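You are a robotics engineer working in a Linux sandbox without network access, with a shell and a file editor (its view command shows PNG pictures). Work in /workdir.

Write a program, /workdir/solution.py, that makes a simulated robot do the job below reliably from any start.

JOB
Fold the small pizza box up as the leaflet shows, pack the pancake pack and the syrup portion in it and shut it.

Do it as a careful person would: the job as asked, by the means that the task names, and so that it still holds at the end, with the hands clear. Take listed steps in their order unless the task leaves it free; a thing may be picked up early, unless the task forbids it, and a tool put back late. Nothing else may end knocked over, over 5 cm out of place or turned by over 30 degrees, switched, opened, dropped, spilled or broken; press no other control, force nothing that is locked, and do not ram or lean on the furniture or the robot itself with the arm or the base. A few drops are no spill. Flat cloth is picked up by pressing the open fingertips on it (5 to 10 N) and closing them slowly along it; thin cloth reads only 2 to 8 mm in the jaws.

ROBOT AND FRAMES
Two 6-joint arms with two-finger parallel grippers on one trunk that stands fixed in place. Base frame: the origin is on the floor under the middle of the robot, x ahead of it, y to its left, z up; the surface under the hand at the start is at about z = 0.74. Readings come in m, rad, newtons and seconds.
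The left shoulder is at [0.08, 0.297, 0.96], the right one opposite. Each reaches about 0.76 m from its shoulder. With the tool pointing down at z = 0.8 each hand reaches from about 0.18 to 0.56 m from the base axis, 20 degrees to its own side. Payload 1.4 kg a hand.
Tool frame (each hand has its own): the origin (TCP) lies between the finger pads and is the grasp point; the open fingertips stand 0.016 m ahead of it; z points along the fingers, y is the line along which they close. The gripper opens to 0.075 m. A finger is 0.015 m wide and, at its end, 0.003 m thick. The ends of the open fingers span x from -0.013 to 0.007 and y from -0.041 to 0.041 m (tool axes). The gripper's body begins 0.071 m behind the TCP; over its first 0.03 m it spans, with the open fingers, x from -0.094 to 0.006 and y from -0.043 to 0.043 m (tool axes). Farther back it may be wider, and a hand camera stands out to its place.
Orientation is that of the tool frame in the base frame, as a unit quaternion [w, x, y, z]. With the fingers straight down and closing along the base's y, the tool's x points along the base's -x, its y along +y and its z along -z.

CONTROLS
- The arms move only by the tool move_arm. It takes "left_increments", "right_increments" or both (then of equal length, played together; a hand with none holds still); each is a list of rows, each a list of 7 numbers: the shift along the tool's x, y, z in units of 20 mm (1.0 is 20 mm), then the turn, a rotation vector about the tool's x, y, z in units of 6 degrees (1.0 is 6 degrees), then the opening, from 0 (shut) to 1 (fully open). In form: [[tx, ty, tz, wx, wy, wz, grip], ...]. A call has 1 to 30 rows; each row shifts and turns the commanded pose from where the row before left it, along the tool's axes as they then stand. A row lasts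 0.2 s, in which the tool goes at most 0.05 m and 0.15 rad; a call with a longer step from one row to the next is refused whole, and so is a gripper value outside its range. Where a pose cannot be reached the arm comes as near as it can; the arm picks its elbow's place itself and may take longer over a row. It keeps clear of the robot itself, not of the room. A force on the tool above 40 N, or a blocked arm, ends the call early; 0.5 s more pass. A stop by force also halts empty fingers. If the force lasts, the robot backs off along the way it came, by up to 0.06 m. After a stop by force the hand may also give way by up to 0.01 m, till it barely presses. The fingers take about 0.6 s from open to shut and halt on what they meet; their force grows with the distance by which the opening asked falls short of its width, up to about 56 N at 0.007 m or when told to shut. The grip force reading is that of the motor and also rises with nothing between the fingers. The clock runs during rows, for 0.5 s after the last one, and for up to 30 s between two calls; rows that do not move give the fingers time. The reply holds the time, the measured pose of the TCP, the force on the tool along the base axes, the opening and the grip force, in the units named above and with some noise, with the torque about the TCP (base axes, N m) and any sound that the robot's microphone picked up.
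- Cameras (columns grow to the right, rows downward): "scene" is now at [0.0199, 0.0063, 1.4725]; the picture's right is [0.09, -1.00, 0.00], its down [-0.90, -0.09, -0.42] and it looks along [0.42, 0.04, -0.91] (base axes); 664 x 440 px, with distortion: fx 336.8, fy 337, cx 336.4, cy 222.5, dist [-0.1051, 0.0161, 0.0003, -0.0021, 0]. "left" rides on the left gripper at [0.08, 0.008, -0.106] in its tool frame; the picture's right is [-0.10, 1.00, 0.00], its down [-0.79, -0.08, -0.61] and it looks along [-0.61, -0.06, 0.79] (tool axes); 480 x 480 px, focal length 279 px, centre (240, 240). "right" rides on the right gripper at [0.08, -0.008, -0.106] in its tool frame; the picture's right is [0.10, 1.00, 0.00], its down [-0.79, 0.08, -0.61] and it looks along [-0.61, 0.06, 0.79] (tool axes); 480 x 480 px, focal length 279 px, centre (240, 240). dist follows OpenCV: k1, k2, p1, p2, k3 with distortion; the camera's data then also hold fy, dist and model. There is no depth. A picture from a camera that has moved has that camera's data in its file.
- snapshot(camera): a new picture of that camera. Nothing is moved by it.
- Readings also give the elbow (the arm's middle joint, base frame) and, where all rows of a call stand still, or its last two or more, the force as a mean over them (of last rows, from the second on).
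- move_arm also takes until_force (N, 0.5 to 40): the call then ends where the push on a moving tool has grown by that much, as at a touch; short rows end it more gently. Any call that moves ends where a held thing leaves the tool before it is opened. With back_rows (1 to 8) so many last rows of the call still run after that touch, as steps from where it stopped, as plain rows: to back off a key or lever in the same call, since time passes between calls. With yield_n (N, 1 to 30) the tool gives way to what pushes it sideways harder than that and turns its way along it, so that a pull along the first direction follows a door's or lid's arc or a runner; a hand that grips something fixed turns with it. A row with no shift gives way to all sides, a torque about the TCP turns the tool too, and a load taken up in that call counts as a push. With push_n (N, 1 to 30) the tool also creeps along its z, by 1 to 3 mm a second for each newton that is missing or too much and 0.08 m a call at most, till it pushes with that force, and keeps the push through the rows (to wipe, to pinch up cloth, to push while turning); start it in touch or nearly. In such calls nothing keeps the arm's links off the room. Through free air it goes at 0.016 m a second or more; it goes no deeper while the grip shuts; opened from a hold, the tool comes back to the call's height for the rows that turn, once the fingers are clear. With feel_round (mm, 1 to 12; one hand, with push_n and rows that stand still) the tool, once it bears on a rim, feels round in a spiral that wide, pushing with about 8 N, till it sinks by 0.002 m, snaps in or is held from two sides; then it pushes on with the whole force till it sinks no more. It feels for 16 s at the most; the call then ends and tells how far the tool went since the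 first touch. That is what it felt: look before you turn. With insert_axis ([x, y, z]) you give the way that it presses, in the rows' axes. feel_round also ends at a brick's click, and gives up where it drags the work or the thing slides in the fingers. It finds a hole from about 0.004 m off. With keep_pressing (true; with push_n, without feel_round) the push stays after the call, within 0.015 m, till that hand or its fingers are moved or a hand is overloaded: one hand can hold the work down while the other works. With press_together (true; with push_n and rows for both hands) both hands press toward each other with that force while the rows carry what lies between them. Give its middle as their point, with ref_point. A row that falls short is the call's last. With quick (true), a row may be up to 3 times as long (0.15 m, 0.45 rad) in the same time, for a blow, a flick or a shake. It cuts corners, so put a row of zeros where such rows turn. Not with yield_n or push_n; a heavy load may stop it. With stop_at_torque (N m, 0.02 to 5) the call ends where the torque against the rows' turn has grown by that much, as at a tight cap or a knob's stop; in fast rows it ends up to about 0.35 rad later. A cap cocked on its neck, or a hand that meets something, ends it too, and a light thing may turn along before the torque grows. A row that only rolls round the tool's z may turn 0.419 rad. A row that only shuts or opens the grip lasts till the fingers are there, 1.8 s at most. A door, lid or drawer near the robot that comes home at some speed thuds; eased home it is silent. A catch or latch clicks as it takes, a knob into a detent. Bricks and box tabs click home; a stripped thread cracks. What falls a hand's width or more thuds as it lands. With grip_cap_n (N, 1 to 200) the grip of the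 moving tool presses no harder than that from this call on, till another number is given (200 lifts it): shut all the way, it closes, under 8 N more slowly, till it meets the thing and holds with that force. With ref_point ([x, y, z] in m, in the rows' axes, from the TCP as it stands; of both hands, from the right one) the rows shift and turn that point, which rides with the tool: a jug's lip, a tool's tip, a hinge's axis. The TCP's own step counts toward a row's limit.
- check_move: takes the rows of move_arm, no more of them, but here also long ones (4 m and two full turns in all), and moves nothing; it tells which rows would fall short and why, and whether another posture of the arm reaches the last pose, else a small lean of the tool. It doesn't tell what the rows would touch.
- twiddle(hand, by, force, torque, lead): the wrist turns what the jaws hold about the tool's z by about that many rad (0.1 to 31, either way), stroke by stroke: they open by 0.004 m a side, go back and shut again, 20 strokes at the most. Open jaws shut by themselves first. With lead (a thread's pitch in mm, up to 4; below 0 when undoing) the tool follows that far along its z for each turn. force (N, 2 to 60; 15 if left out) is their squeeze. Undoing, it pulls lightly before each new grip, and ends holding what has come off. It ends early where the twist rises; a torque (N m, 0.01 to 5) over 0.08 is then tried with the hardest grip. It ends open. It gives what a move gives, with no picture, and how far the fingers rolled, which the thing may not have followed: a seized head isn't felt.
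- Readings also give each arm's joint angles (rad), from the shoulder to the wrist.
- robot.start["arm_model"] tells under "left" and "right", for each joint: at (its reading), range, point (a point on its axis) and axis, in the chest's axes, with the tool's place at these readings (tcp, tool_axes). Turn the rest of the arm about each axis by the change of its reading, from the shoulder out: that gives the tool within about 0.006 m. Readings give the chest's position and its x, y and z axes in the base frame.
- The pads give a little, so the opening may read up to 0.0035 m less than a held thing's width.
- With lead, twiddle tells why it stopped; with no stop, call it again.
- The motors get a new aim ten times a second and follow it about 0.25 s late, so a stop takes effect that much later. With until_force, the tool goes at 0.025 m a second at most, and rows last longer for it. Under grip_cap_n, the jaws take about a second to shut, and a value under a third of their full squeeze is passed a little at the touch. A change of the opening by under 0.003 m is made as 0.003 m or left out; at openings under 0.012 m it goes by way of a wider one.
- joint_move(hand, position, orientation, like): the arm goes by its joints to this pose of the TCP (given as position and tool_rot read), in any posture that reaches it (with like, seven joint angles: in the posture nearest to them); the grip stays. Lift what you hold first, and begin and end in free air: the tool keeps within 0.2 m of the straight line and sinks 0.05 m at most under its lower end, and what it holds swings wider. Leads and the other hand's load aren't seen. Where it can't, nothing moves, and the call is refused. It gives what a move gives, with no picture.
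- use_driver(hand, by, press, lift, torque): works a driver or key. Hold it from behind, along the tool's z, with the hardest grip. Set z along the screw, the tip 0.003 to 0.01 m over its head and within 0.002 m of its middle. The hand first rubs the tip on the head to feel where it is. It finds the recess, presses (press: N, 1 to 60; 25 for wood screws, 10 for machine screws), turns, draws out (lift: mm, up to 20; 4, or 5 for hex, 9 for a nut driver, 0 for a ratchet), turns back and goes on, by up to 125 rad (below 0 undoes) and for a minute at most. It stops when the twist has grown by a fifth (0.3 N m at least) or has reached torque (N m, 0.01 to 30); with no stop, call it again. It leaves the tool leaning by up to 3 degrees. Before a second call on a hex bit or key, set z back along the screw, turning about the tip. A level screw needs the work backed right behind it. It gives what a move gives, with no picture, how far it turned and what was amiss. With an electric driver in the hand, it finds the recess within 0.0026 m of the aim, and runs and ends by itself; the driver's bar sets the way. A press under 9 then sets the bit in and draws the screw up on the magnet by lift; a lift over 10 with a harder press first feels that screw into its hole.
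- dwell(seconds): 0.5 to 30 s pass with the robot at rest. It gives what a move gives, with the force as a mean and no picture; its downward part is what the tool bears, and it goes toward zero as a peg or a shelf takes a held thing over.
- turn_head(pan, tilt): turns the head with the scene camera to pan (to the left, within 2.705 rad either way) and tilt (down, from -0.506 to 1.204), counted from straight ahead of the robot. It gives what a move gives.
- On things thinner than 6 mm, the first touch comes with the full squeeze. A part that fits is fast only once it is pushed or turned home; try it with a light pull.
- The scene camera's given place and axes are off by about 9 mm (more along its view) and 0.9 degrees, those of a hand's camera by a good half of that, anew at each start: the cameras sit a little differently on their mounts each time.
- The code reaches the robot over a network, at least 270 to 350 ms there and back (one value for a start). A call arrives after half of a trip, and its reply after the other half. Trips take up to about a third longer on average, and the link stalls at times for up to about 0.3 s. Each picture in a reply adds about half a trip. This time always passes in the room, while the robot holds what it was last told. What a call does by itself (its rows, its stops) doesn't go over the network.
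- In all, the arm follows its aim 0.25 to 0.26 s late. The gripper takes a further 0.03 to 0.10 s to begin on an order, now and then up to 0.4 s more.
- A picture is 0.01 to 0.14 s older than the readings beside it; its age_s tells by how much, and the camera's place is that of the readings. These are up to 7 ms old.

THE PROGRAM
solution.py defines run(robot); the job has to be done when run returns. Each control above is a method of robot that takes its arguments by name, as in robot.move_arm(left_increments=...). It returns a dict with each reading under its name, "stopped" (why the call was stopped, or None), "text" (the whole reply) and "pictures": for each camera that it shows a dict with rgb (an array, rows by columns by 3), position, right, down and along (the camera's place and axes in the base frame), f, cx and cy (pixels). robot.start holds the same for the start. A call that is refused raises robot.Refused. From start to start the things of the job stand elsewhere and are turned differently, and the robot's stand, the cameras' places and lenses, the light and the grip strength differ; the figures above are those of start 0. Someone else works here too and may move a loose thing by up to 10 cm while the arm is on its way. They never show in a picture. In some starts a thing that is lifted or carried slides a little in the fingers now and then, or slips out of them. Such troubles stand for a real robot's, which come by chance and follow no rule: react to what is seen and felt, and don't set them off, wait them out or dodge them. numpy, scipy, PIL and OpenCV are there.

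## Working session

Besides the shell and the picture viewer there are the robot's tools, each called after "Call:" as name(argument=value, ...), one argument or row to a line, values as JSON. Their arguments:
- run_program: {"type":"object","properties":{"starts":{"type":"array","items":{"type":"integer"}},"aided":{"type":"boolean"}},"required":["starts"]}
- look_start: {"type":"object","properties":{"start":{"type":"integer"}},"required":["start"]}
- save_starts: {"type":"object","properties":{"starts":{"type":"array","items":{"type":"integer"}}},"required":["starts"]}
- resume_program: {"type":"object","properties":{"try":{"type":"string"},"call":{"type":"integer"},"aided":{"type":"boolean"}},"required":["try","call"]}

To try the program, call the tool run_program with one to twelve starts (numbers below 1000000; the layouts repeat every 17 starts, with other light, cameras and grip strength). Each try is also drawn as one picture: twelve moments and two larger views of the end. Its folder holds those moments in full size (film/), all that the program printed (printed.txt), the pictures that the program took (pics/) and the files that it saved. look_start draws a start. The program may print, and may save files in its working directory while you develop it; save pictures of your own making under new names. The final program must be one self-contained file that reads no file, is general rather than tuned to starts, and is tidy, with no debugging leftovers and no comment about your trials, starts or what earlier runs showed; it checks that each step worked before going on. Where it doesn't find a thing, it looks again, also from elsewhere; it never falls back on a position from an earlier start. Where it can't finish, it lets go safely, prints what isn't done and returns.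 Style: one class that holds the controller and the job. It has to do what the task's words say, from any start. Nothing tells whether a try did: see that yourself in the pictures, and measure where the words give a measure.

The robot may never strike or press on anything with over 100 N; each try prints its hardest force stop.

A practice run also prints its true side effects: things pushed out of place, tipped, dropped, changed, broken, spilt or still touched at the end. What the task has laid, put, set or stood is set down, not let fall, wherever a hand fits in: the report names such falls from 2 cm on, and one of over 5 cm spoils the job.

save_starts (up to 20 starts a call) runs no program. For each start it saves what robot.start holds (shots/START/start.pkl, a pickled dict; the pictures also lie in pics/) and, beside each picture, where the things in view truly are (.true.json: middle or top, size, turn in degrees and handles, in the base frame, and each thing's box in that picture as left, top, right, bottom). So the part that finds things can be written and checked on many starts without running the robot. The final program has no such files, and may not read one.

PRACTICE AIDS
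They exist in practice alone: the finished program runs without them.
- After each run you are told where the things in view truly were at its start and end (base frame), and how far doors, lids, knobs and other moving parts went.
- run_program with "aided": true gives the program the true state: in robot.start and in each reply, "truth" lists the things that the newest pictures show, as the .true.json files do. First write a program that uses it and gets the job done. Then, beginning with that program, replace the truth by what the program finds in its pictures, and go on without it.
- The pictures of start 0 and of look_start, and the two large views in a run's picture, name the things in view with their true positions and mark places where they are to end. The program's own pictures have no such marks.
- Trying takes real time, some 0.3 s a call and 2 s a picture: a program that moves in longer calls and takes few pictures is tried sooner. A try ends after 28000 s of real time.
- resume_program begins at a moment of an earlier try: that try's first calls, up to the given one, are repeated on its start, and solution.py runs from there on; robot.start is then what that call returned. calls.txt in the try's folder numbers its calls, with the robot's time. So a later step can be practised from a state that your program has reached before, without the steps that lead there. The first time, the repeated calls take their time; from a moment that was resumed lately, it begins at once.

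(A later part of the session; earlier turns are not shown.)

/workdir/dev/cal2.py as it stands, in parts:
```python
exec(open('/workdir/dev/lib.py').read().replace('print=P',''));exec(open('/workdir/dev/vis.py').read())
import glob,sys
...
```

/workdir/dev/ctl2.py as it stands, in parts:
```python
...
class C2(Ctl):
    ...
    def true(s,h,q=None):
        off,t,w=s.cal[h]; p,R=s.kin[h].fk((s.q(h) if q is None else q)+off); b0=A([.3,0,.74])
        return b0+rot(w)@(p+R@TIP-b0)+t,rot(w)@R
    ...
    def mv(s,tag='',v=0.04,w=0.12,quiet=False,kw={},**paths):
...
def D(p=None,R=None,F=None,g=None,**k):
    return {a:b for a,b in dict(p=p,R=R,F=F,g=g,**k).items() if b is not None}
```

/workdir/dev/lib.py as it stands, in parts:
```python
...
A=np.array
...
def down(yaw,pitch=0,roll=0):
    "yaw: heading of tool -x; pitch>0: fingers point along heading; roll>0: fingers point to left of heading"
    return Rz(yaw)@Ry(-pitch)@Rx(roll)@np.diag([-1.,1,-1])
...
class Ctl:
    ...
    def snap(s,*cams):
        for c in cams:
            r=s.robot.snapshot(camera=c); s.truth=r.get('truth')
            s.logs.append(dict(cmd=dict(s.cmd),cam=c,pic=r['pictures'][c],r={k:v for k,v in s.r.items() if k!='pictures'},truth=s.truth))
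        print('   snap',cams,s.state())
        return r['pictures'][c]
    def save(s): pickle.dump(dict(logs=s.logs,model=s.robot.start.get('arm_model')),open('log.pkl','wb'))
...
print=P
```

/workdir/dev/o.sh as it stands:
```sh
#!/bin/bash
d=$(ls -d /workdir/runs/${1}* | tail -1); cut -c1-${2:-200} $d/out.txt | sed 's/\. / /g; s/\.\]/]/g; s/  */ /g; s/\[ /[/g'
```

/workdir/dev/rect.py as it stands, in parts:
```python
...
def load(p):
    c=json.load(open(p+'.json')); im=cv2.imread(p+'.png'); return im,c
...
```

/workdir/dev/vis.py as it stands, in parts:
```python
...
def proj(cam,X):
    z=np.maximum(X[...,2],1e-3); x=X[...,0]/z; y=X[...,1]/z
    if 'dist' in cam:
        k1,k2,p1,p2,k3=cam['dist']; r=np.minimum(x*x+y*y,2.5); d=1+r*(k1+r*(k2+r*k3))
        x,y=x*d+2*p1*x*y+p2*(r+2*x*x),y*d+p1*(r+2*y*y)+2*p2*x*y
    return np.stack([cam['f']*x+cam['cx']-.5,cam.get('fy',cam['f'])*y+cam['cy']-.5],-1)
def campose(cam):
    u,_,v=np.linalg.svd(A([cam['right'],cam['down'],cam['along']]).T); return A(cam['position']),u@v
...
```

```bash
cd /workdir; dev/o.sh "" 300 | grep -v "snap ('right',)"
```

```text
[8] l tip[2 -43 -5] e[12 -3 -8] F[-0 -2 -25] | box [0 0] -177.0 t0 z0.741 
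pad N9[16] r tip[87 57 6] e[-8 -4 2] F[-7 1 -1] w75 l tip[3 -42 -5] e[13 -2 -8] F[5 -1 -23] | box [-2 -1] -175.0 t0 z0.741 
0.2(6,1.0) 0.0(3,2.7)
out N9[27] r tip[129 60 1] e[-6 -0 1] F[-9 -2 -1] l tip[4 -41 -5] e[12 -2 -8] F[3 -0 -25] | box [0 0] -174.0 t0 z0.741 
0.8(6,1.1) 0.2(0,-0.4)
pad N13[38] r tip[78 56 8] e[-17 -4 5] F[0 -1 -1] w75 l tip[-16 -36 6] e[-10 2 3] F[-1 -1 -1] | box [-15 -3] -164.0 t0 z0.741 [('stopped in r', 'the force on the tool passed its limit at 40 N (the readings')]
!![40] r tip[62 54 13] e[-33 -7 6] F[-0 -0 1] w75 | box [-17 -4] -163.0 t0 z0.741 [('right hand o', 'row 2 (row 2: the arm would meet the other arm; short by 0.0')]
!![41] r tip[62 54 13] e[-32 -7 3] F[-1 -1 0] w75 | box [-17 -4] -163.0 t0 z0.741 [('right hand o', 'row 1 (row 1: the arm would meet the other arm; short by 0.0')]
-0.0(0,0.9) -0.0(1,0.3)
out N13[50] r tip[25 37 47] e[-110 -23 47] F[-0 1 -0] l tip[-8 -31 5] e[-3 1 -1] F[1 0 -1] | box [-5 -3] -159.0 t0 z0.741 [('stopped in r', 'the arm was blocked (hand on something outside); the command')]
0.0(1,-0.1) 0.0(-0,1.5)
!![56] r tip[141 61 14] e[-3 1 -3] F[0 -0 -0] l tip[-11 -26 7] e[-2 5 2] F[1 -0 -2] | box [-4 -2] -159.0 t0 z0.742 [('stopped in r', 'the arm was blocked (hand on something outside); the command')]
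pad N17[62] r tip[111 60 3] e[15 -0 -0] F[-2 0 -2] w75 l tip[1 -29 2] e[9 -5 -5] F[2 -1 -10] | box [1 -0] -159.0 t0 z0.741 [('right hand o', 'row 3 (row 3: the arm would meet the other arm; short by 0.0')]
!![63] r tip[111 60 3] e[16 -0 -4] F[-2 0 -3] w75 | box [1 -0] -159.0 t0 z0.741 [('right hand o', 'row 1 (row 1: the arm would meet the other arm; short by 0.0')]
!![64] r tip[111 60 3] e[16 -0 -8] F[-1 -0 -3] w75 | box [1 -0] -159.0 t0 z0.741 [('right hand o', 'row 1 (row 1: the arm would meet the other arm; short by 0.0')]
0.0(2,-3.0) 0.0(1,-3.1)
!![67] r tip[112 63 7] e[-9 2 -6] F[0 0 -1] w75 l tip[-7 -21 5] e[-8 8 3] F[1 1 -4] | box [2 -2] -159.0 t0 z0.741 [('left hand ou', "row 6 (row 6: the arm would meet the robot's body; short by "), ('stopped in r', 'the arm was blocked (hand on something outside); t
out N17[74] r tip[32 43 41] e[-103 -17 41] F[0 0 -0] l tip[-9 -20 5] e[-1 -1 0] F[2 -0 -2] | box [-7 -5] -152.0 t0 z0.742 [('left hand ou', "row 8 (row 8: the arm would meet the robot's body; short by "), ('stopped in r', 'the force on the tool passed its limit at 40 N
0.1(3,2.0) 0.1(4,3.9)
!![79] r tip[23 43 50] e[-121 -17 33] F[-1 -1 -1] l tip[-7 -21 4] e[3 -0 -1] F[3 -1 -4] | box [-6 -5] -151.0 t0 z0.741 [('right hand o', 'row 1 (row 1: the arm would meet the other arm; short by 0.0')]
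[80] r tip[24 42 49] e[0 -0 -0] F[-1 -2 -1] l tip[-6 -21 4] e[0 -1 -0] F[3 0 -6] | box [-6 -5] -151.0 t0 z0.741 [('left hand ou', 'row 1 (row 1: the arm would meet the other arm; short by 0.0')]
[81] r tip[30 39 65] e[-19 -4 15] F[1 0 0] | box [-6 -5] -151.0 t0 z0.741 
to 60[85] r tip[100 50 33] e[-7 -10 3] F[-1 -0 0] | box [-6 -5] -151.0 t0 z0.741 [('right hand o', 'row 4 (row 4: the arm would meet the other arm; short by 0.0')]
 free[87] r tip[140 60 29] e[0 -0 -1] F[1 1 0] | box [-6 -5] -151.0 t0 z0.741 
to 80[90] r tip[108 56 25] e[18 -4 -5] F[0 0 -0] | box [-6 -5] -151.0 t0 z0.741 [('right hand o', 'row 6 (row 6: the arm would meet the other arm; short by 0.0')]
 free[92] r tip[139 61 29] e[-1 1 -1] F[2 0 1] | box [-6 -5] -151.0 t0 z0.741 
to 100[95] r tip[107 56 26] e[32 -4 -4] F[-2 0 0] | box [-6 -5] -151.0 t0 z0.741 [('right hand o', 'row 6 (row 6: the arm would meet the other arm; short by 0.0')]
 free[97] r tip[139 62 27] e[-1 2 -3] F[1 0 2] | box [-6 -5] -151.0 t0 z0.741 
to 115[100] r tip[108 57 26] e[43 -3 -4] F[-1 -1 -0] | box [-6 -5] -151.0 t0 z0.741 [('right hand o', 'row 5 (row 5: the arm would meet the other arm; short by 0.0')]
 free[102] r tip[139 60 27] e[-1 0 -3] F[1 -0 1] | box [-6 -5] -151.0 t0 z0.741 
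to 130[105] r tip[108 56 25] e[51 -4 -4] F[1 0 1] | box [-6 -5] -151.0 t0 z0.741 [('right hand o', 'row 6 (row 6: the arm would meet the other arm; short by 0.0')]
 free[107] r tip[139 61 27] e[-1 1 -3] F[2 0 1] | box [-6 -5] -151.0 t0 z0.741 
 snap ('right', 'left', 'scene') box [-5 -5] -151.0 t0 z0.741 
```

```bash
cd /workdir; ls; ls dev runs; wc -l dev/*.py; cat dev/lib.py
```

```text
dev
pics
runs
shots
solution.py
start0
tmp
dev:
cal.py
cal2.py
ctl2.py
e10.py
e11.py
e2.py
e3.py
e4.py
e5.py
e6.py
e7.py
e8.py
e9.py
lib.py
mont.py
o.sh
reach.py
rect.py
stiff.py
vis.py

runs:
002_start15
003_start15
004_start15
005_start15
006_start15
007_start15
008_start15
009_start15
010_start15
011_start15
012_start15
   15 dev/cal.py
   33 dev/cal2.py
   57 dev/ctl2.py
   26 dev/e10.py
   38 dev/e11.py
   47 dev/e2.py
   30 dev/e3.py
   28 dev/e4.py
   30 dev/e5.py
   28 dev/e6.py
   19 dev/e7.py
   26 dev/e8.py
   20 dev/e9.py
  116 dev/lib.py
   16 dev/mont.py
   18 dev/reach.py
   23 dev/rect.py
   16 dev/stiff.py
   83 dev/vis.py
  669 total
import numpy as np, pickle, time, cv2
from scipy.spatial.transform import Rotation as Rot
np.set_printoptions(precision=4,suppress=True,linewidth=200)
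A=np.array
def q2R(q): return Rot.from_quat([q[1],q[2],q[3],q[0]]).as_matrix()
def R2q(R):
    q=Rot.from_matrix(R).as_quat(); return [q[3],q[0],q[1],q[2]]
def rot(v): return cv2.Rodrigues(A(v,float))[0]
def log(R): return Rot.from_matrix(R).as_rotvec()
def Rz(d): return rot([0,0,np.radians(d)])
def Ry(d): return rot([0,np.radians(d),0])
def Rx(d): return rot([np.radians(d),0,0])
def down(yaw,pitch=0,roll=0):
    "yaw: heading of tool -x; pitch>0: fingers point along heading; roll>0: fingers point to left of heading"
    return Rz(yaw)@Ry(-pitch)@Rx(roll)@np.diag([-1.,1,-1])
class Kin:
    def __init__(s,m,chest=(0,0,0.96)):
        idx=[0,1,3,4,5,6]
        s.at=A(m['at'])[idx]; s.lim=A(m['range'])[idx]; s.pt=A(m['point'])[idx]+chest
        s.ax=A(m['axis'])[idx]; s.ax/=np.linalg.norm(s.ax,axis=1)[:,None]
        s.p=A(m['tcp'])+chest; u,_,v=np.linalg.svd(A(m['tool_axes']).T); s.R=u@v
    def fk(s,q,full=False):
        R=np.eye(3);t=np.zeros(3);P=[];X=[]
        for i in range(6):
            P.append(R@s.pt[i]+t);X.append(R@s.ax[i])
            Q=rot(s.ax[i]*(q[i]-s.at[i])); t=t+R@(s.pt[i]-Q@s.pt[i]); R=R@Q
        p=R@s.p+t; R=R@s.R
        return (p,R,A(P),A(X)) if full else (p,R)
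    def ik(s,p,R,q=None,n=40):
        q=A(s.at if q is None else q,float)
        for _ in range(n):
            p0,R0,P,X=s.fk(q,True)
            e=np.r_[p-p0,0.2*cv2.Rodrigues(R@R0.T)[0].ravel()]
            if np.linalg.norm(e)<1e-4: break
            J=np.vstack([np.cross(X,p0-P).T,0.2*X.T])
            dq=np.linalg.solve(J.T@J+1e-4*np.eye(6),J.T@e); dq*=min(1,0.5/np.abs(dq).max())
            q=np.clip(q+dq,s.lim[:,0],s.lim[:,1])
        return q,np.linalg.norm(e)
def rows(p0,R0,p1,R1,g,v=0.04,w=0.14,n=None):
    rv=log(R0.T@R1)
    n=n or int(max(1,np.ceil(np.linalg.norm(p1-p0)/v),np.ceil(np.linalg.norm(rv)/w)))
    out=[];R=R0
    for i in range(n):
        out.append([float(x) for x in list(R.T@(p1-p0)/n/0.02)+list(rv/n/np.radians(6))+[g]]); R=R@rot(rv/n)
    return out
SHORT={'right side':'RS','left side':'LS','right front ear':'RF','left front ear':'LF','right back ear':'RB','left back ear':'LB','front wall':'FW','wall top':'WT','inner wall':'IW','back wall':'BW','lid':'LID','right lid wing':'RW','left lid wing':'LW','lid flap':'FL'}
class Ctl:
    def __init__(s,robot):
        s.robot=robot; s.r=robot.start; st=robot.start
        s.cmd={h:(A(st[h+'_position']),q2R(st[h+'_tool_rot'])) for h in ('left','right')}
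        s.g={h:min(1,st[h+'_grip_width']/0.075) for h in ('left','right')}
        s.kin={h:Kin(st['arm_model'][h]) for h in ('left','right')} if 'arm_model' in st else None
        s.truth=st.get('truth'); s.frame(); s.n=0; s.logs=[]
    def frame(s):
        for t in s.truth or []:
            if t['name']=='small pizza box': s.c=A([*t['centre'][:2],0.74]); s.yaw=t['yaw']; s.B=Rz(s.yaw)
    def W(s,p): return s.c+s.B@A(p,float)/1000
    def b(s,p): return s.B.T@(A(p)-s.c)*1000
    def meas(s,h): return A(s.r[h+'_position']),q2R(s.r[h+'_tool_rot'])
    def tip(s,h):
        p,R=s.meas(h); return p+R[:,2]*0.016
    def state(s):
        o=''
        for t in s.truth or []:
            n=t['name'].replace('small pizza box ','')
            if n=='small pizza box': o='box %s %s t%s z%s '%(s.b(t['centre'])[:2].round(0),t['yaw'],t['tilt'],t['centre'][2])+o
            elif n in SHORT and abs(t['now'])>0.9: o+='%s%.0f '%(SHORT[n],t['now'])
        return o
    def show(s,hs,tag=''):
        r=s.r; o='%s[%.0f]'%(tag,r['time_s'])
        for h in hs:
            p,R=s.meas(h)
            o+=' %s tip%s e%s F%s'%(h[0],s.b(s.tip(h)).round(0),(s.B.T@(p-s.cmd[h][0])*1000).round(0),(s.B.T@A(r[h+'_ft_force'])).round(0))
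        ex=[(k[:12],str(r[k])[:60]) for k in r if k not in s.robot.start and 'allow' not in k and 'mean' not in k and 'so far' not in k]
        print(o,'|',s.state(),ex or '')
    def run(s,paths,tag='',v=0.04,w=0.14,quiet=False,**kw):
        "paths: hand -> list of (tcp,R,grip[,nrows])"
        out={}
        for h,path in paths.items():
            out[h]=[]
            for wp in path:
                p,R,g=wp[:3]
                g=s.g[h] if g is None else g
                out[h]+=rows(*s.cmd[h],A(p),R,g,v,w,wp[3] if len(wp)>3 else None); s.cmd[h]=(A(p),R); s.g[h]=g
        n=max(map(len,out.values()))
        for h in out: out[h]+=[[0]*6+[s.g[h]]]*(n-len(out[h]))
        for i in range(0,n,30):
            s.r=s.robot.move_arm(**{h+'_increments':out[h][i:i+30] for h in out},**kw); s.truth=s.r.get('truth')
            s.logs.append(dict(cmd=dict(s.cmd),last=i+30>=n,r={k:v for k,v in s.r.items() if k!='pictures'}))
            if not quiet: s.show(list(out),tag)
            if s.r['stopped'] or any('out of reach' in k for k in s.r):
                for h in out: s.cmd[h]=s.meas(h)
                break
        return s.r
    def T(s,p,R=None,h=None):
        "tip at box point p (mm), R in box frame"
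        R=s.B@R if R is not None else s.cmd[h][1]
        return s.W(p)-R[:,2]*0.016,R
    def go(s,h,p,R=None,g=None,tag='',**kw):
        return s.run({h:[(*s.T(p,R,h),g)]},tag,**kw)
    def path(s,h,pts,R=None,g=None,tag='',**kw):
        return s.run({h:[(*s.T(p,R,h),g) for p in pts]},tag,**kw)
    def snap(s,*cams):
        for c in cams:
            r=s.robot.snapshot(camera=c); s.truth=r.get('truth')
            s.logs.append(dict(cmd=dict(s.cmd),cam=c,pic=r['pictures'][c],r={k:v for k,v in s.r.items() if k!='pictures'},truth=s.truth))
        print('   snap',cams,s.state())
        return r['pictures'][c]
    def save(s): pickle.dump(dict(logs=s.logs,model=s.robot.start.get('arm_model')),open('log.pkl','wb'))
def ang(c,n):
    v=[t['now'] for t in c.truth if SHORT.get(t['name'].replace('small pizza box ',''))==n]
    return v[0] if v else float('nan')
def P(*a):
    "to a file only, keeps the tool reply short"
    open('out.txt','a').write(' '.join(map(str,a))+'\n')
print=P
```

```bash
cd /workdir; cat dev/ctl2.py; cat dev/e11.py; cat dev/vis.py
```

```text
KP=A([80,80,80,10,10,10.])
TIP=A([0,0,0.016])
CAL15={'left':(np.radians([-1.7,0.4,0.6,0.7,-2.2,0.7]),A([1.5,-.3,-.2])/1000,np.radians([.1,-.1,-.7])),
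       'right':(np.radians([1.9,-1.1,1.6,-6.1,0.7,3.0]),A([-8.9,-6.6,.1])/1000,np.radians([0,-.1,-1.8]))}
class C2(Ctl):
    "targets are true tip poses in the box frame (mm) with a force on the work (N)"
    def __init__(s,robot,model=None):
        Ctl.__init__(s,robot); s.cal=CAL15
        if model: s.kin={h:Kin(model[h]) for h in model}
        s.qc={h:s.q(h) for h in s.cmd}; s.tgt={}
        for h in s.cmd: s.sync(h)
    def q(s,h):
        return s.kin[h].ik(*s.meas(h),A(s.r[h+'_joint angles'])[[0,1,3,4,5,6]])[0]
    def true(s,h,q=None):
        off,t,w=s.cal[h]; p,R=s.kin[h].fk((s.q(h) if q is None else q)+off); b0=A([.3,0,.74])
        return b0+rot(w)@(p+R@TIP-b0)+t,rot(w)@R
    def tip(s,h): return s.true(h)[0]
    def sync(s,h): s.tgt[h]=(*s.true(h),np.zeros(3)); s.qc[h]=s.q(h); s.cmd[h]=s.meas(h)
    def solve(s,h,p,R,F,q0):
        off,t,w=s.cal[h]; b0=A([.3,0,.74]); Q=rot(w).T; p=b0+Q@(p-t-b0); R=Q@R
        q,e=s.kin[h].ik(p-R@TIP,R,q0+off)
        _,_,Pj,X=s.kin[h].fk(q,True)
        return q-off,(np.cross(X,p-Pj)@(Q@F))/KP,e
    def show(s,hs,tag=''):
        r=s.r; o='%s[%.0f]'%(tag,r['time_s'])
        for h in hs:
            p,R=s.true(h)
            o+=' %s tip%s e%s F%s'%(h[0],s.b(p).round(0),(s.B.T@(p-s.tgt[h][0])*1000).round(0),(-s.B.T@A(r[h+'_ft_force'])).round(0))
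            if s.g[h]>0 or r[h+'_grip_width']>0.001: o+=' w%.0f'%(r[h+'_grip_width']*1000)
        ex=[(k[:12],str(r[k])[:60]) for k in r if k not in s.robot.start and 'allow' not in k and 'mean' not in k and 'so far' not in k]
        print(o,'|',s.state(),ex or '')
    def mv(s,tag='',v=0.04,w=0.12,quiet=False,kw={},**paths):
        "paths: hand -> list of dict(p,R,F,g,n)"
        out={}
        for h,path in paths.items():
            out[h]=[]
            for wp in ([path] if isinstance(path,dict) else path):
                p0,R0,F0=s.tgt[h]
                p1=s.W(wp['p']) if 'p' in wp else p0+s.B@A(wp.get('d',[0,0,0]))/1000; R1=s.B@wp['R'] if 'R' in wp else R0; F1=s.B@A(wp.get('F',[0,0,0]),float); g=wp.get('g',s.g[h])
                rv=log(R0.T@R1); n=wp.get('n') or int(max(1,np.ceil(np.linalg.norm(p1-p0)/wp.get('v',v)),np.ceil(np.linalg.norm(rv)/w),np.ceil(np.linalg.norm(F1-F0)/4)))
                for i in range(1,n+1):
                    u=i/n; q,dq,e=s.solve(h,p0+(p1-p0)*u,R0@rot(rv*u),F0+(F1-F0)*u,s.qc[h]); s.qc[h]=q
                    if e>2e-3: print('  IK fail',h,round(e,3),q.round(2))
                    out[h].append((*s.kin[h].fk(q+dq),g))
                s.tgt[h]=(p1,R1,F1); s.g[h]=g
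        n=max(map(len,out.values()))
        P_={h:[] for h in out}; prev={h:s.cmd[h] for h in out}
        for i in range(n):
            cur={h:out[h][min(i,len(out[h])-1)] for h in out}
            k=max(len(rows(*prev[h],*cur[h],0.048,0.145)) for h in out)
            for h in out: P_[h].append((*cur[h],k)); prev[h]=cur[h][:2]
        s.run(P_,tag,quiet=quiet,**kw)
        if s.r['stopped'] or any('out of reach' in k for k in s.r):
            if quiet: s.show(list(out),'!!')
            for h in out: s.sync(h)
def D(p=None,R=None,F=None,g=None,**k):
    return {a:b for a,b in dict(p=p,R=R,F=F,g=g,**k).items() if b is not None}
def run(robot):
    c=C2(robot)
    c.mv(left=D([0,-40,120],down(180-45,20),g=0),right=D([60,300,100],down(180+45,0,0),g=0),quiet=True)
    c.mv(left=D([-10,-40,15],down(180-50,30)),quiet=True)
    c.mv(left=[D([-10,-40,3],v=0.005),D(F=[0,0,-6]),D(F=[0,0,-28])])
    c.frame()
    Y=60
    c.mv(right=D([150,Y+60,50],down(270,10,0)),quiet=True)
    for name,R,g,N in [('pad N9',down(270,10,-5),1,9),('out N9',down(270,10,0),0,9),('pad N13',down(270,10,-5),1,13),('out N13',down(270,10,0),0,13),('pad N17',down(270,10,-5),1,17),('out N17',down(270,10,0),0,17)]:
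        c.frame()
        o=R@A([0,-g*37.5,0]); o*=-1 if o[0]>0 else 1
        c.mv(right=[D(o+[150,Y,40],R,g=g),D(o+[148,Y,15],R),D(n=3)],quiet=True)
        c.mv(right=[D(o+[148,Y,0],v=0.005),D(F=[0,0,-3])],quiet=True)
        c.mv(right=[D(o+[133+2*(1-g),Y,0],F=[-2,0,-2],v=0.004),D(F=[-N,0,-1])],left=D(F=[N/3,0,-28]),tag=name)
        c.snap('right')
        res=[]
        for th in list(range(4,46,4)):
            a=np.radians(th); u=A([np.cos(a),0,np.sin(a)]); n=A([-np.sin(a),0,np.cos(a)])
            c.mv(right=D(o+A([81.5+2*(1-g),Y,0.])+51*u,R,F=-N*u+min(4,th/4)*n,n=3),quiet=True)
            f=-c.B.T@A(c.r['right_ft_force'])
            res.append('%.1f(%.0f,%.1f)'%(ang(c,'RS'),-f@u,f@n))
            if ang(c,'RS')<1 and th>6: break
        else:
            print(*res); break
        print(*res)
        c.mv(right=D(d=[10,0,10]),left=D(F=[0,0,-28]),quiet=True)
    c.snap('right')
    c.mv(right=D(d=[0,0,0]),left=D(F=[0,0,-20]))
    c.mv(right=D(d=[25,0,0]))
    for th in (60,80,100,115,130):
        c.mv(right=D(o+[145,Y,15],R),quiet=True)
        a=np.radians(th); u=A([np.cos(a),0,np.sin(a)]); n=A([-np.sin(a),0,np.cos(a)])
        tgt=A([81.5,Y,0])+(51*u if th<90 else 38*u); tgt[2]=min(tgt[2],30)
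        c.mv(right=[D(o+[115,Y,25],F=[-3,0,0],v=0.005),D(o+tgt,F=[-6,0,0],v=0.005)],tag='to %d'%th)
        c.snap('right')
        c.mv(right=D(o+[140,Y,30],v=0.02),tag='  free')
    c.r=robot.dwell(seconds=20); c.snap('right','left','scene')
    c.save()
# ---- model of the blank, mm, box frame
def _mir(p): return [(-x,y) for x,y in p][::-1]
def _sym(p): return p+_mir(p)
_ear=[(84.5,83.2),(130.5,83.2),(130.5,123),(120,142),(84.5,142)]
_fear=[(x,-y) for x,y in _ear][::-1]
_side=[(81.5,-83.2),(132.5,-83.2),(132.5,83.2),(81.5,83.2)]
_wing=[(77.2,144),(88,147.5),(98,155),(109,170),(119.5,192),(119.5,277),(77.2,293)]
PANELS={ # name: parent, hinge point, hinge axis, outline (counter-clockwise)
 'B':(None,None,None,_sym([(81.5,-86.5),(81.5,86.5)])),
 'RS':('B',(81.5,0),(0,-1),_side),'LS':('B',(-81.5,0),(0,1),_mir(_side)),
 'RF':('RS',(0,-83.2),(-1,0),_fear),'LF':('LS',(0,-83.2),(-1,0),_mir(_fear)),
 'RB':('RS',(0,83.2),(1,0),_ear),'LB':('LS',(0,83.2),(1,0),_mir(_ear)),
 'FW':('B',(0,-86.5),(-1,0),_sym([(82.5,-137.5),(82.5,-86.5)])),
 'WT':('FW',(0,-137.5),(-1,0),_sym([(78.5,-144.4),(78.5,-137.5)])),
 'IW':('WT',(0,-144.4),(-1,0),_sym([(27,-193),(28,-196),(60,-196),(61.5,-193),(75.5,-193),(78.5,-144.4)])),
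 'BW':('B',(0,86.5),(1,0),_sym([(81.5,86.5),(81.5,137.6)])),
 'LID':('BW',(0,137.6),(1,0),_sym([(77.2,137.6),(77.2,300.7)])),
 'RW':('LID',(77.2,0),(0,-1),_wing),'LW':('LID',(-77.2,0),(0,1),_mir(_wing)),
 'FL':('LID',(0,300.7),(1,0),_sym([(71,300.7),(60,343)]))}
def panel_frames(angles):
    F={}
    for n,(par,pt,ax,_) in PANELS.items():
        if par is None: F[n]=(np.eye(3),np.zeros(3)); continue
        Q=rot(A([*ax,0.])*np.radians(angles.get(n,0))); p=A([*pt,1.5]); R,t=F[par]
        F[n]=(R@Q,t+R@(p-Q@p))
    return F
def flat_outline(step=5):
    im=np.zeros((600*2,300*2),np.uint8)
    for n,v in PANELS.items(): cv2.fillPoly(im,[np.round((A(v[3])+[150,220])*2*16).astype(np.int32)],1,shift=4)
    P=[];N=[]
    for n,v in PANELS.items():
        o=A(v[3],float)
        for a,b in zip(o,np.roll(o,-1,0)):
            L=np.linalg.norm(b-a); k=int(L//step)
            for i in range(k):
                p=a+(b-a)*(i+.5)/k; nn=A([b[1]-a[1],a[0]-b[0]])/L
                if all(im[int(q[1]*2+440),int(q[0]*2+300)]==0 for q in (p+nn*2,p+nn*5)): P.append(p);N.append(nn)
    return A(P),A(N)
FLAT=flat_outline()
def chroma(rgb):
    f=cv2.GaussianBlur(rgb.astype(np.float32),(0,0),0.7)
    return (f[...,0]-f[...,2])/(f.sum(2)+30), f.mean(2)
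def proj(cam,X):
    z=np.maximum(X[...,2],1e-3); x=X[...,0]/z; y=X[...,1]/z
    if 'dist' in cam:
        k1,k2,p1,p2,k3=cam['dist']; r=np.minimum(x*x+y*y,2.5); d=1+r*(k1+r*(k2+r*k3))
        x,y=x*d+2*p1*x*y+p2*(r+2*x*x),y*d+p1*(r+2*y*y)+2*p2*x*y
    return np.stack([cam['f']*x+cam['cx']-.5,cam.get('fy',cam['f'])*y+cam['cy']-.5],-1)
def campose(cam):
    u,_,v=np.linalg.svd(A([cam['right'],cam['down'],cam['along']]).T); return A(cam['position']),u@v
def samp(im,uv): return cv2.remap(im,uv[...,0].astype(np.float32),uv[...,1].astype(np.float32),cv2.INTER_LINEAR,borderMode=cv2.BORDER_CONSTANT,borderValue=np.nan)
def fit_flat(cam,p,R,sig=(15,0.06),spans=(40,25,15,8,4,3,3)):
    "camera pose (p mm,R) in the box frame"
    ch,lum=chroma(cam['rgb']); card=ch>0.12; ref=np.median(lum[card]) if card.any() else 100
    dark=cv2.dilate((lum<0.45*ref).astype(np.uint8),np.ones((5,5))); dark=cv2.dilate(cv2.erode((lum<0.45*ref).astype(np.uint8),np.ones((7,7))),np.ones((13,13)))
    ch=np.where(dark>0,np.nan,ch).astype(np.float32)
    P2,N2=FLAT; p0,R0=p.copy(),R.copy()
    for span in spans:
        facing=((p[:2]-P2)*N2).sum(1)>0
        X=np.c_[P2,np.where(facing,0.5,3)]; T=np.c_[-N2[:,1],N2[:,0],0*N2[:,0]]
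        C=(X-p)@R; uv=proj(cam,C); t=proj(cam,(X+T-p)@R)-uv; t/=np.linalg.norm(t,axis=1)[:,None]+1e-9; n=np.c_[t[:,1],-t[:,0]]
        n*=np.sign(((proj(cam,(X+np.c_[N2,0*N2[:,0]]-p)@R)-uv)*n).sum(1))[:,None]
        s=np.arange(-span-2,span+2.01,0.5); pr=samp(ch,uv[:,None]+n[:,None]*s[None,:,None])
        g=np.nan_to_num(pr[:,:-4]-pr[:,4:]); ss=s[2:-2]; i=g.argmax(1); gm=g.max(1); ok=(gm>0.04)&(C[:,2]>30)
        w=np.maximum(g-0.5*gm[:,None],0)*(np.abs(ss-ss[i][:,None])<2.1); d=(w*ss).sum(1)/(w.sum(1)+1e-9)
        tg=uv+n*d[:,None]
        if ok.sum()<10: return p,R,0,9
        X,n,tg=X[ok],n[ok],tg[ok]
        for it in range(4):
            f=lambda p,R:((proj(cam,(X-p)@R)-tg)*n).sum(1)
            e=f(p,R); J=np.stack([(f(p+dp,R)-e) for dp in np.eye(3)*.1]+[(f(p,rot(dr)@R)-e) for dr in np.eye(3)*1e-4],1)/A([.1]*3+[1e-4]*3)
            w=1/(1+(e/max(0.6,span/5))**2)/max(0.7,span/5)**2; W=1/A([sig[0]]*3+[sig[1]]*3)**2
            H=J.T@(J*w[:,None])+np.diag(W)
            dx=-np.linalg.solve(H,J.T@(w*e)+W*np.r_[p-p0,log(R@R0.T)]); p=p+dx[:3]; R=rot(dx[3:])@R
    return p,R,int((np.abs(e)<1.5).sum()),float(np.median(np.abs(e)))
def draw(cam,p,R,angles={},col=(0,255,0),im=None,S=2):
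    if im is None: im=cv2.resize(cam['rgb'][...,::-1],None,fx=S,fy=S,interpolation=cv2.INTER_CUBIC)
    for n,(Q,t) in panel_frames(angles).items():
        o=A(PANELS[n][3],float); o=np.concatenate([np.linspace(a,b,6) for a,b in zip(o,np.roll(o,-1,0))]); C=(np.c_[o,np.full(len(o),3)]@Q.T+t-p)@R
        uv=(proj(cam,C)+.5)*S-.5
        for i in range(len(o)-1):
            if min(C[i,2],C[i+1,2])>20: cv2.line(im,tuple(np.round(uv[i]*8).astype(int)),tuple(np.round(uv[i+1]*8).astype(int)),col,1,cv2.LINE_AA,3)
    return im
```

View /workdir/start0/pics/000_scene.png

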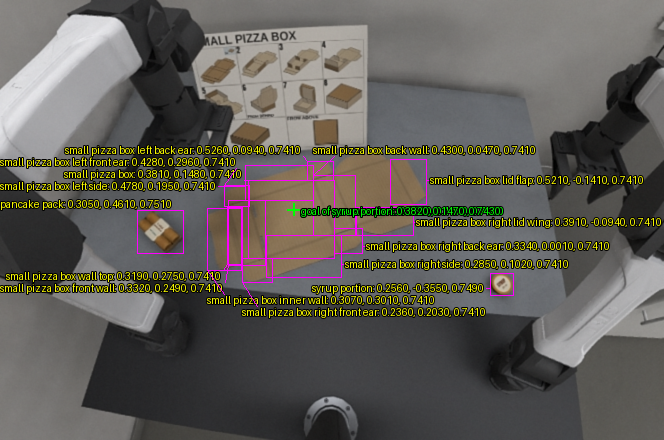

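```bash
cd /workdir; cat dev/rect.py; python3 - <<'E'
import json,glob
for s in range(17):
    f=glob.glob(f'shots/{s}/pics/*scene*.true.json')[0]
    d=json.load(open(f)); T=d if isinstance(d,list) else d.get('things',d)
    o=f'{s:2d} '
    for t in T:
        n=t['name']
        if n in('small pizza box','pancake pack','syrup portion') or 'leaf' in n:
            c=t.get('centre') or t.get('middle') or t.get('top')
            o+=f"{n[:7]}({c[0]:.2f},{c[1]:.2f},{t.get('yaw')}) "
    print(o)
print([ (t['name'],list(t.keys())) for t in T][:3])
E
```

```text
import numpy as np, cv2, json, sys
def load(p):
    c=json.load(open(p+'.json')); im=cv2.imread(p+'.png'); return im,c
K=np.array([[279,0,239.5],[0,279,239.5],[0,0,1.]])
def rectify(p,pts,out):
    im,c=load(p)
    P=np.array([[*a,0.003] for a,b in pts]); U=np.array([b for a,b in pts],float)
    ok,rv,tv=cv2.solvePnP(P,U,K,None,flags=cv2.SOLVEPNP_IPPE); rv,tv=cv2.solvePnPRefineLM(P,U,K,None,rv,tv)
    print(cv2.projectPoints(P,rv,tv,K,None)[0][:,0]-U)
    s=3000
    xs=np.arange(-0.15,0.15,1/s); ys=np.arange(-0.22,0.37,1/s)
    Y,X=np.meshgrid(ys,xs)
    uv=cv2.projectPoints(np.stack([X,Y,0*X+0.003],-1).reshape(-1,3),rv,tv,K,None)[0].reshape(*X.shape,2).astype(np.float32)
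    r=cv2.remap(im,uv[...,0],uv[...,1],cv2.INTER_CUBIC)
    for y in np.arange(-0.22,0.37,0.02):
        u=int(round((y+0.22)*s)); cv2.line(r,(u,0),(u,10),(0,0,255)); cv2.putText(r,'%d'%round(y*1000),(u-12,22),0,0.35,(0,255,255))
    for x in np.arange(-0.14,0.15,0.02):
        u=int(round((x+0.15)*s)); cv2.line(r,(0,u),(10,u),(0,0,255)); cv2.putText(r,'%d'%round(x*1000),(12,u+4),0,0.35,(0,255,255))
    cv2.imwrite(out,r); return rv,tv
f=lambda x,y:((x%960)/2-0.25,(y%960)/2-0.25)
rectify('runs/002_start15/pics/007_left',[((0.1325,-0.0832),f(441,1093)),((0.1325,0.0832),f(28,1150)),((0.0815,0.0865),f(64,1280)),((0.0815,-0.0865),f(460,1232)),((-0.0815,0.0865),f(163,1617)),((0.0815,-0.1375),f(594,1215)),((-0.1325,0.0832),f(187,1701))],'tmp/r1.png')
rectify('runs/002_start15/pics/011_right',[((0.1325,0.0832),f(1815,1033)),((0.0815,0.0865),f(1746,1168)),((-0.0815,0.0865),f(1590,1483)),((0.0772,0.3007),f(1232,1011)),((-0.0772,0.3007),f(1198,1377)),((-0.0815,-0.0865),f(1851,1551))],'tmp/r2.png')
cv2.imwrite('tmp/a.png',np.vstack([cv2.imread('tmp/r1.png'),cv2.imread('tmp/r2.png')]))
 0 small p(0.38,0.15,-154.0) pancake(0.30,0.46,-123.0) syrup p(0.26,-0.35,-49.0) 
 1 small p(0.30,-0.01,-164.0) pancake(0.42,0.23,146.0) syrup p(0.31,-0.40,-133.0) 
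 2 small p(0.50,0.11,-168.0) pancake(0.48,0.47,-114.0) syrup p(0.41,-0.28,-136.0) 
 3 small p(0.50,0.04,-149.0) pancake(0.47,0.46,162.0) syrup p(0.41,-0.28,78.0) 
 4 small p(0.42,0.07,166.0) pancake(0.37,0.40,-38.0) syrup p(0.55,-0.38,137.0) 
 5 small p(0.37,0.02,175.0) pancake(0.36,0.38,145.0) syrup p(0.56,-0.32,81.0) 
 6 small p(0.51,0.11,149.0) pancake(0.41,0.47,-28.0) syrup p(0.36,-0.30,160.0) 
 7 small p(0.42,0.09,-170.0) pancake(0.46,0.48,-104.0) syrup p(0.32,-0.26,85.0) 
 8 small p(0.44,0.03,173.0) pancake(0.47,0.27,180.0) syrup p(0.53,-0.37,-149.0) 
 9 small p(0.47,0.09,145.0) pancake(0.58,0.35,29.0) syrup p(0.44,-0.31,153.0) 
10 small p(0.44,0.17,154.0) pancake(0.48,0.47,40.0) syrup p(0.38,-0.21,176.0) 
11 small p(0.36,-0.01,14.0) pancake(0.49,0.35,150.0) syrup p(0.43,-0.38,17.0) 
12 small p(0.41,0.04,-165.0) pancake(0.47,0.33,-112.0) syrup p(0.29,-0.32,-51.0) 
13 small p(0.35,0.10,149.0) pancake(0.47,0.43,-148.0) syrup p(0.41,-0.34,-165.0) 
14 small p(0.47,0.09,173.0) pancake(0.47,0.49,-125.0) syrup p(0.51,-0.30,35.0) 
15 small p(0.37,0.08,-177.0) pancake(0.45,0.39,76.0) syrup p(0.34,-0.41,131.0) 
16 small p(0.51,0.01,151.0) pancake(0.56,0.36,176.0) syrup p(0.56,-0.33,-49.0) 
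[('small pizza box', ['name', 'centre', 'size', 'yaw', 'tilt', 'foot_top_z', 'box']), ('pancake pack', ['name', 'centre', 'size', 'yaw', 'tilt', 'foot_top_z', 'box']), ('small pizza box inside', ['name', 'top', 'size', 'yaw'])]
```

```bash
cd /workdir; cat > dev/top.py <<'E'
import numpy as np,cv2,pickle,sys
exec(open('dev/lib.py').read().replace('print=P',''));exec(open('dev/vis.py').read())
ims=[]
for s in range(17):
    st=pickle.load(open(f'shots/{s}/start.pkl','rb')); cam=st['pictures']['scene']; p,R=campose(cam)
    xs=np.arange(0.95,0.05,-0.004); ys=np.arange(0.65,-0.65,-0.004); Y,X=np.meshgrid(ys,xs)
    uv=proj(cam,(np.stack([X,Y,0*X+.74],-1)-p)@R).astype(np.float32)
    im=cv2.remap(cam['rgb'][...,::-1],uv[...,0],uv[...,1],cv2.INTER_LINEAR)
    for x in (.2,.4,.6,.8): v=int((0.95-x)/.004); cv2.line(im,(0,v),(8,v),(0,255,255)); cv2.line(im,(158,v),(166,v),(0,255,255))
    cv2.putText(im,str(s),(10,20),0,0.6,(0,0,255),2); ims.append(im)
ims+= [0*im]*3
cv2.imwrite('tmp/a.png',np.vstack([np.hstack(ims[i:i+5]) for i in range(0,20,5)]))
E
python3 dev/top.py
```

```text
(no output)
```

View /workdir/tmp/a.png

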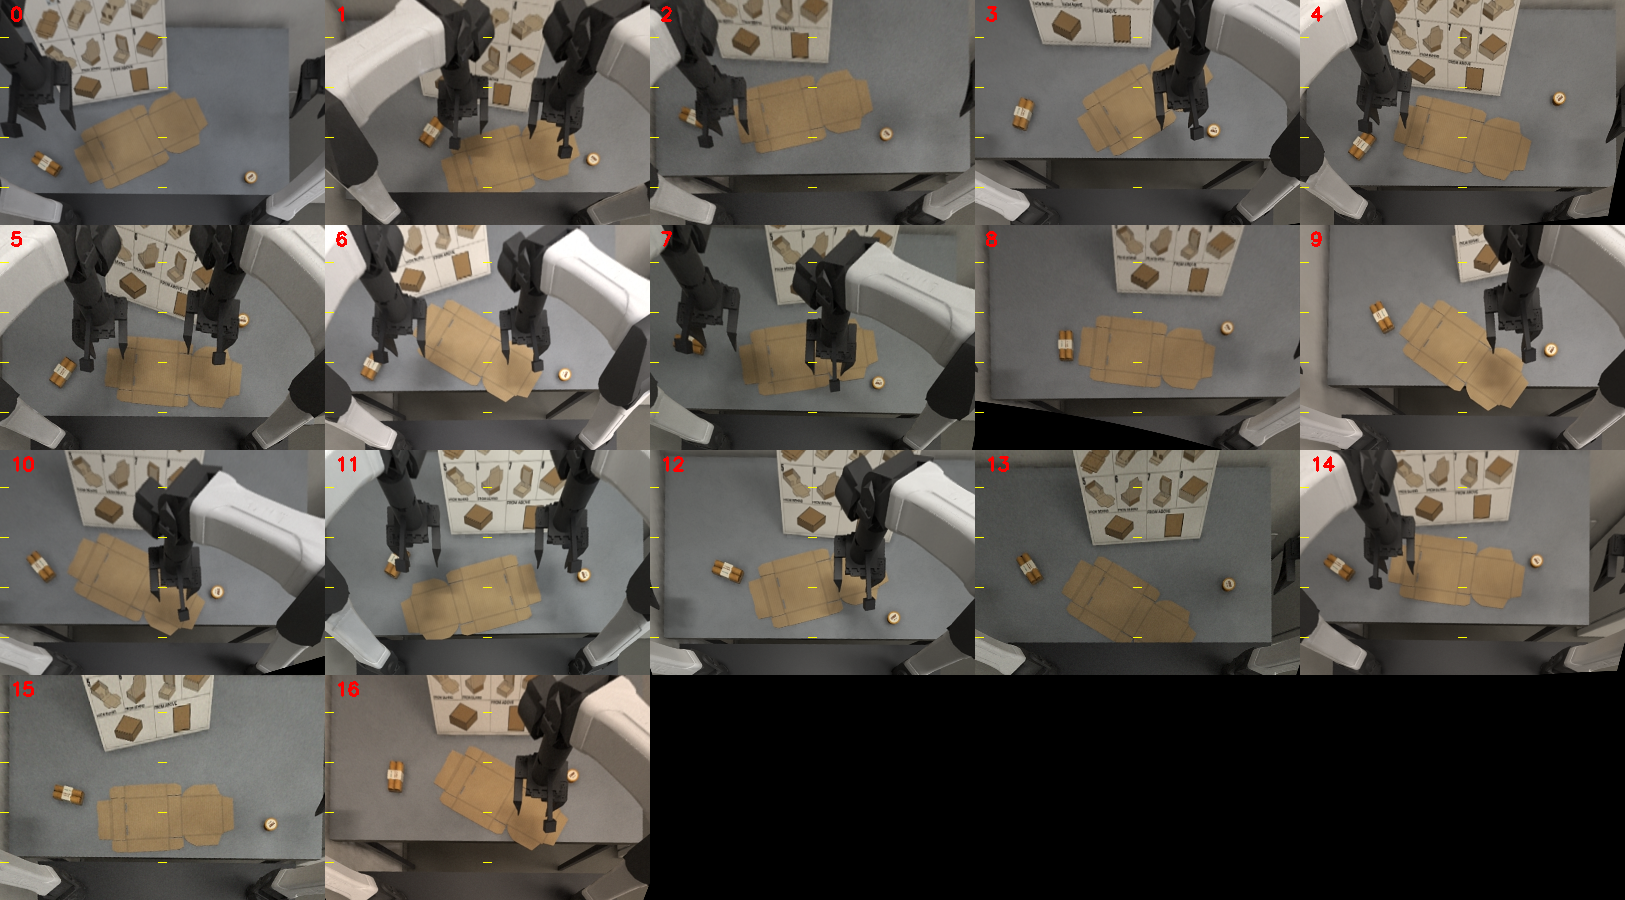

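```bash
cd /workdir; cat > dev/e12.py <<'E'
def run(robot):
    c=C2(robot)
    RL=down(90,25,-6); RR=down(270,5,-8)
    # box x points to the robot: right hand takes +x side, left hand the -x side
    def off(R,g,sgn):
        o=R@A([0,g*37.5,0]); return o*(-1 if o[0]*sgn>0 else 1)
    g=0.6
    oL,oR=off(RL,g,-1),off(RR,g,1)
    c.mv(left=D(oL+[-150,0,80],RL,g=g),right=D(oR+[150,100,100],RR,g=g),quiet=True)
    c.mv(left=D(oL+[-148,0,15]),right=[D(oR+[150,0,50]),D(oR+[148,0,15])])
    c.mv(left=[D(oL+[-148,0,0],v=.005),D(F=[0,0,-3])],right=[D(oR+[148,0,0],v=.005),D(F=[0,0,-3])])
    c.mv(left=[D(oL+[-132.5,0,0],F=[2,0,-2],v=.004),D(F=[8,0,-1])],right=[D(oR+[132.5,0,0],F=[-2,0,-2],v=.004),D(F=[-8,0,-1])])
    c.snap('left','right')
    for th,N in [(4,8),(8,9),(12,11),(16,13),(20,13),(25,12),(30,11),(38,9),(46,8),(55,7)]:
        a=np.radians(th); x=81.5+51*np.cos(a); z=51*np.sin(a)
        c.mv(left=D(oL+[-x,0,z],F=[N,0,1],n=3),right=D(oR+[x,0,z],F=[-N,0,1],n=3),tag=str(th))
    c.snap('left','right','scene')
    c.mv(left=D(d=[-25,0,0]),right=D(d=[25,0,0]))
    c.snap('scene')
    c.save()
E
cat dev/lib.py dev/ctl2.py dev/e12.py > solution.py; cat dev/o.sh; python3 - <<'E'
exec(open('/workdir/dev/lib.py').read().replace('print=P',''))
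for R in (down(90,25,-6),down(270,5,-8)): print(R[:,2],R[:,1])
E
```

```text
#!/bin/bash
d=$(ls -d /workdir/runs/${1}* | tail -1); cut -c1-${2:-200} $d/out.txt | sed 's/\. / /g; s/\.\]/]/g; s/  */ /g; s/\[ /[/g'
[ 0.1045  0.4203 -0.9013] [-0.9945  0.0442 -0.0947]
[-0.1392 -0.0863 -0.9865] [ 0.9903 -0.0121 -0.1386]
```

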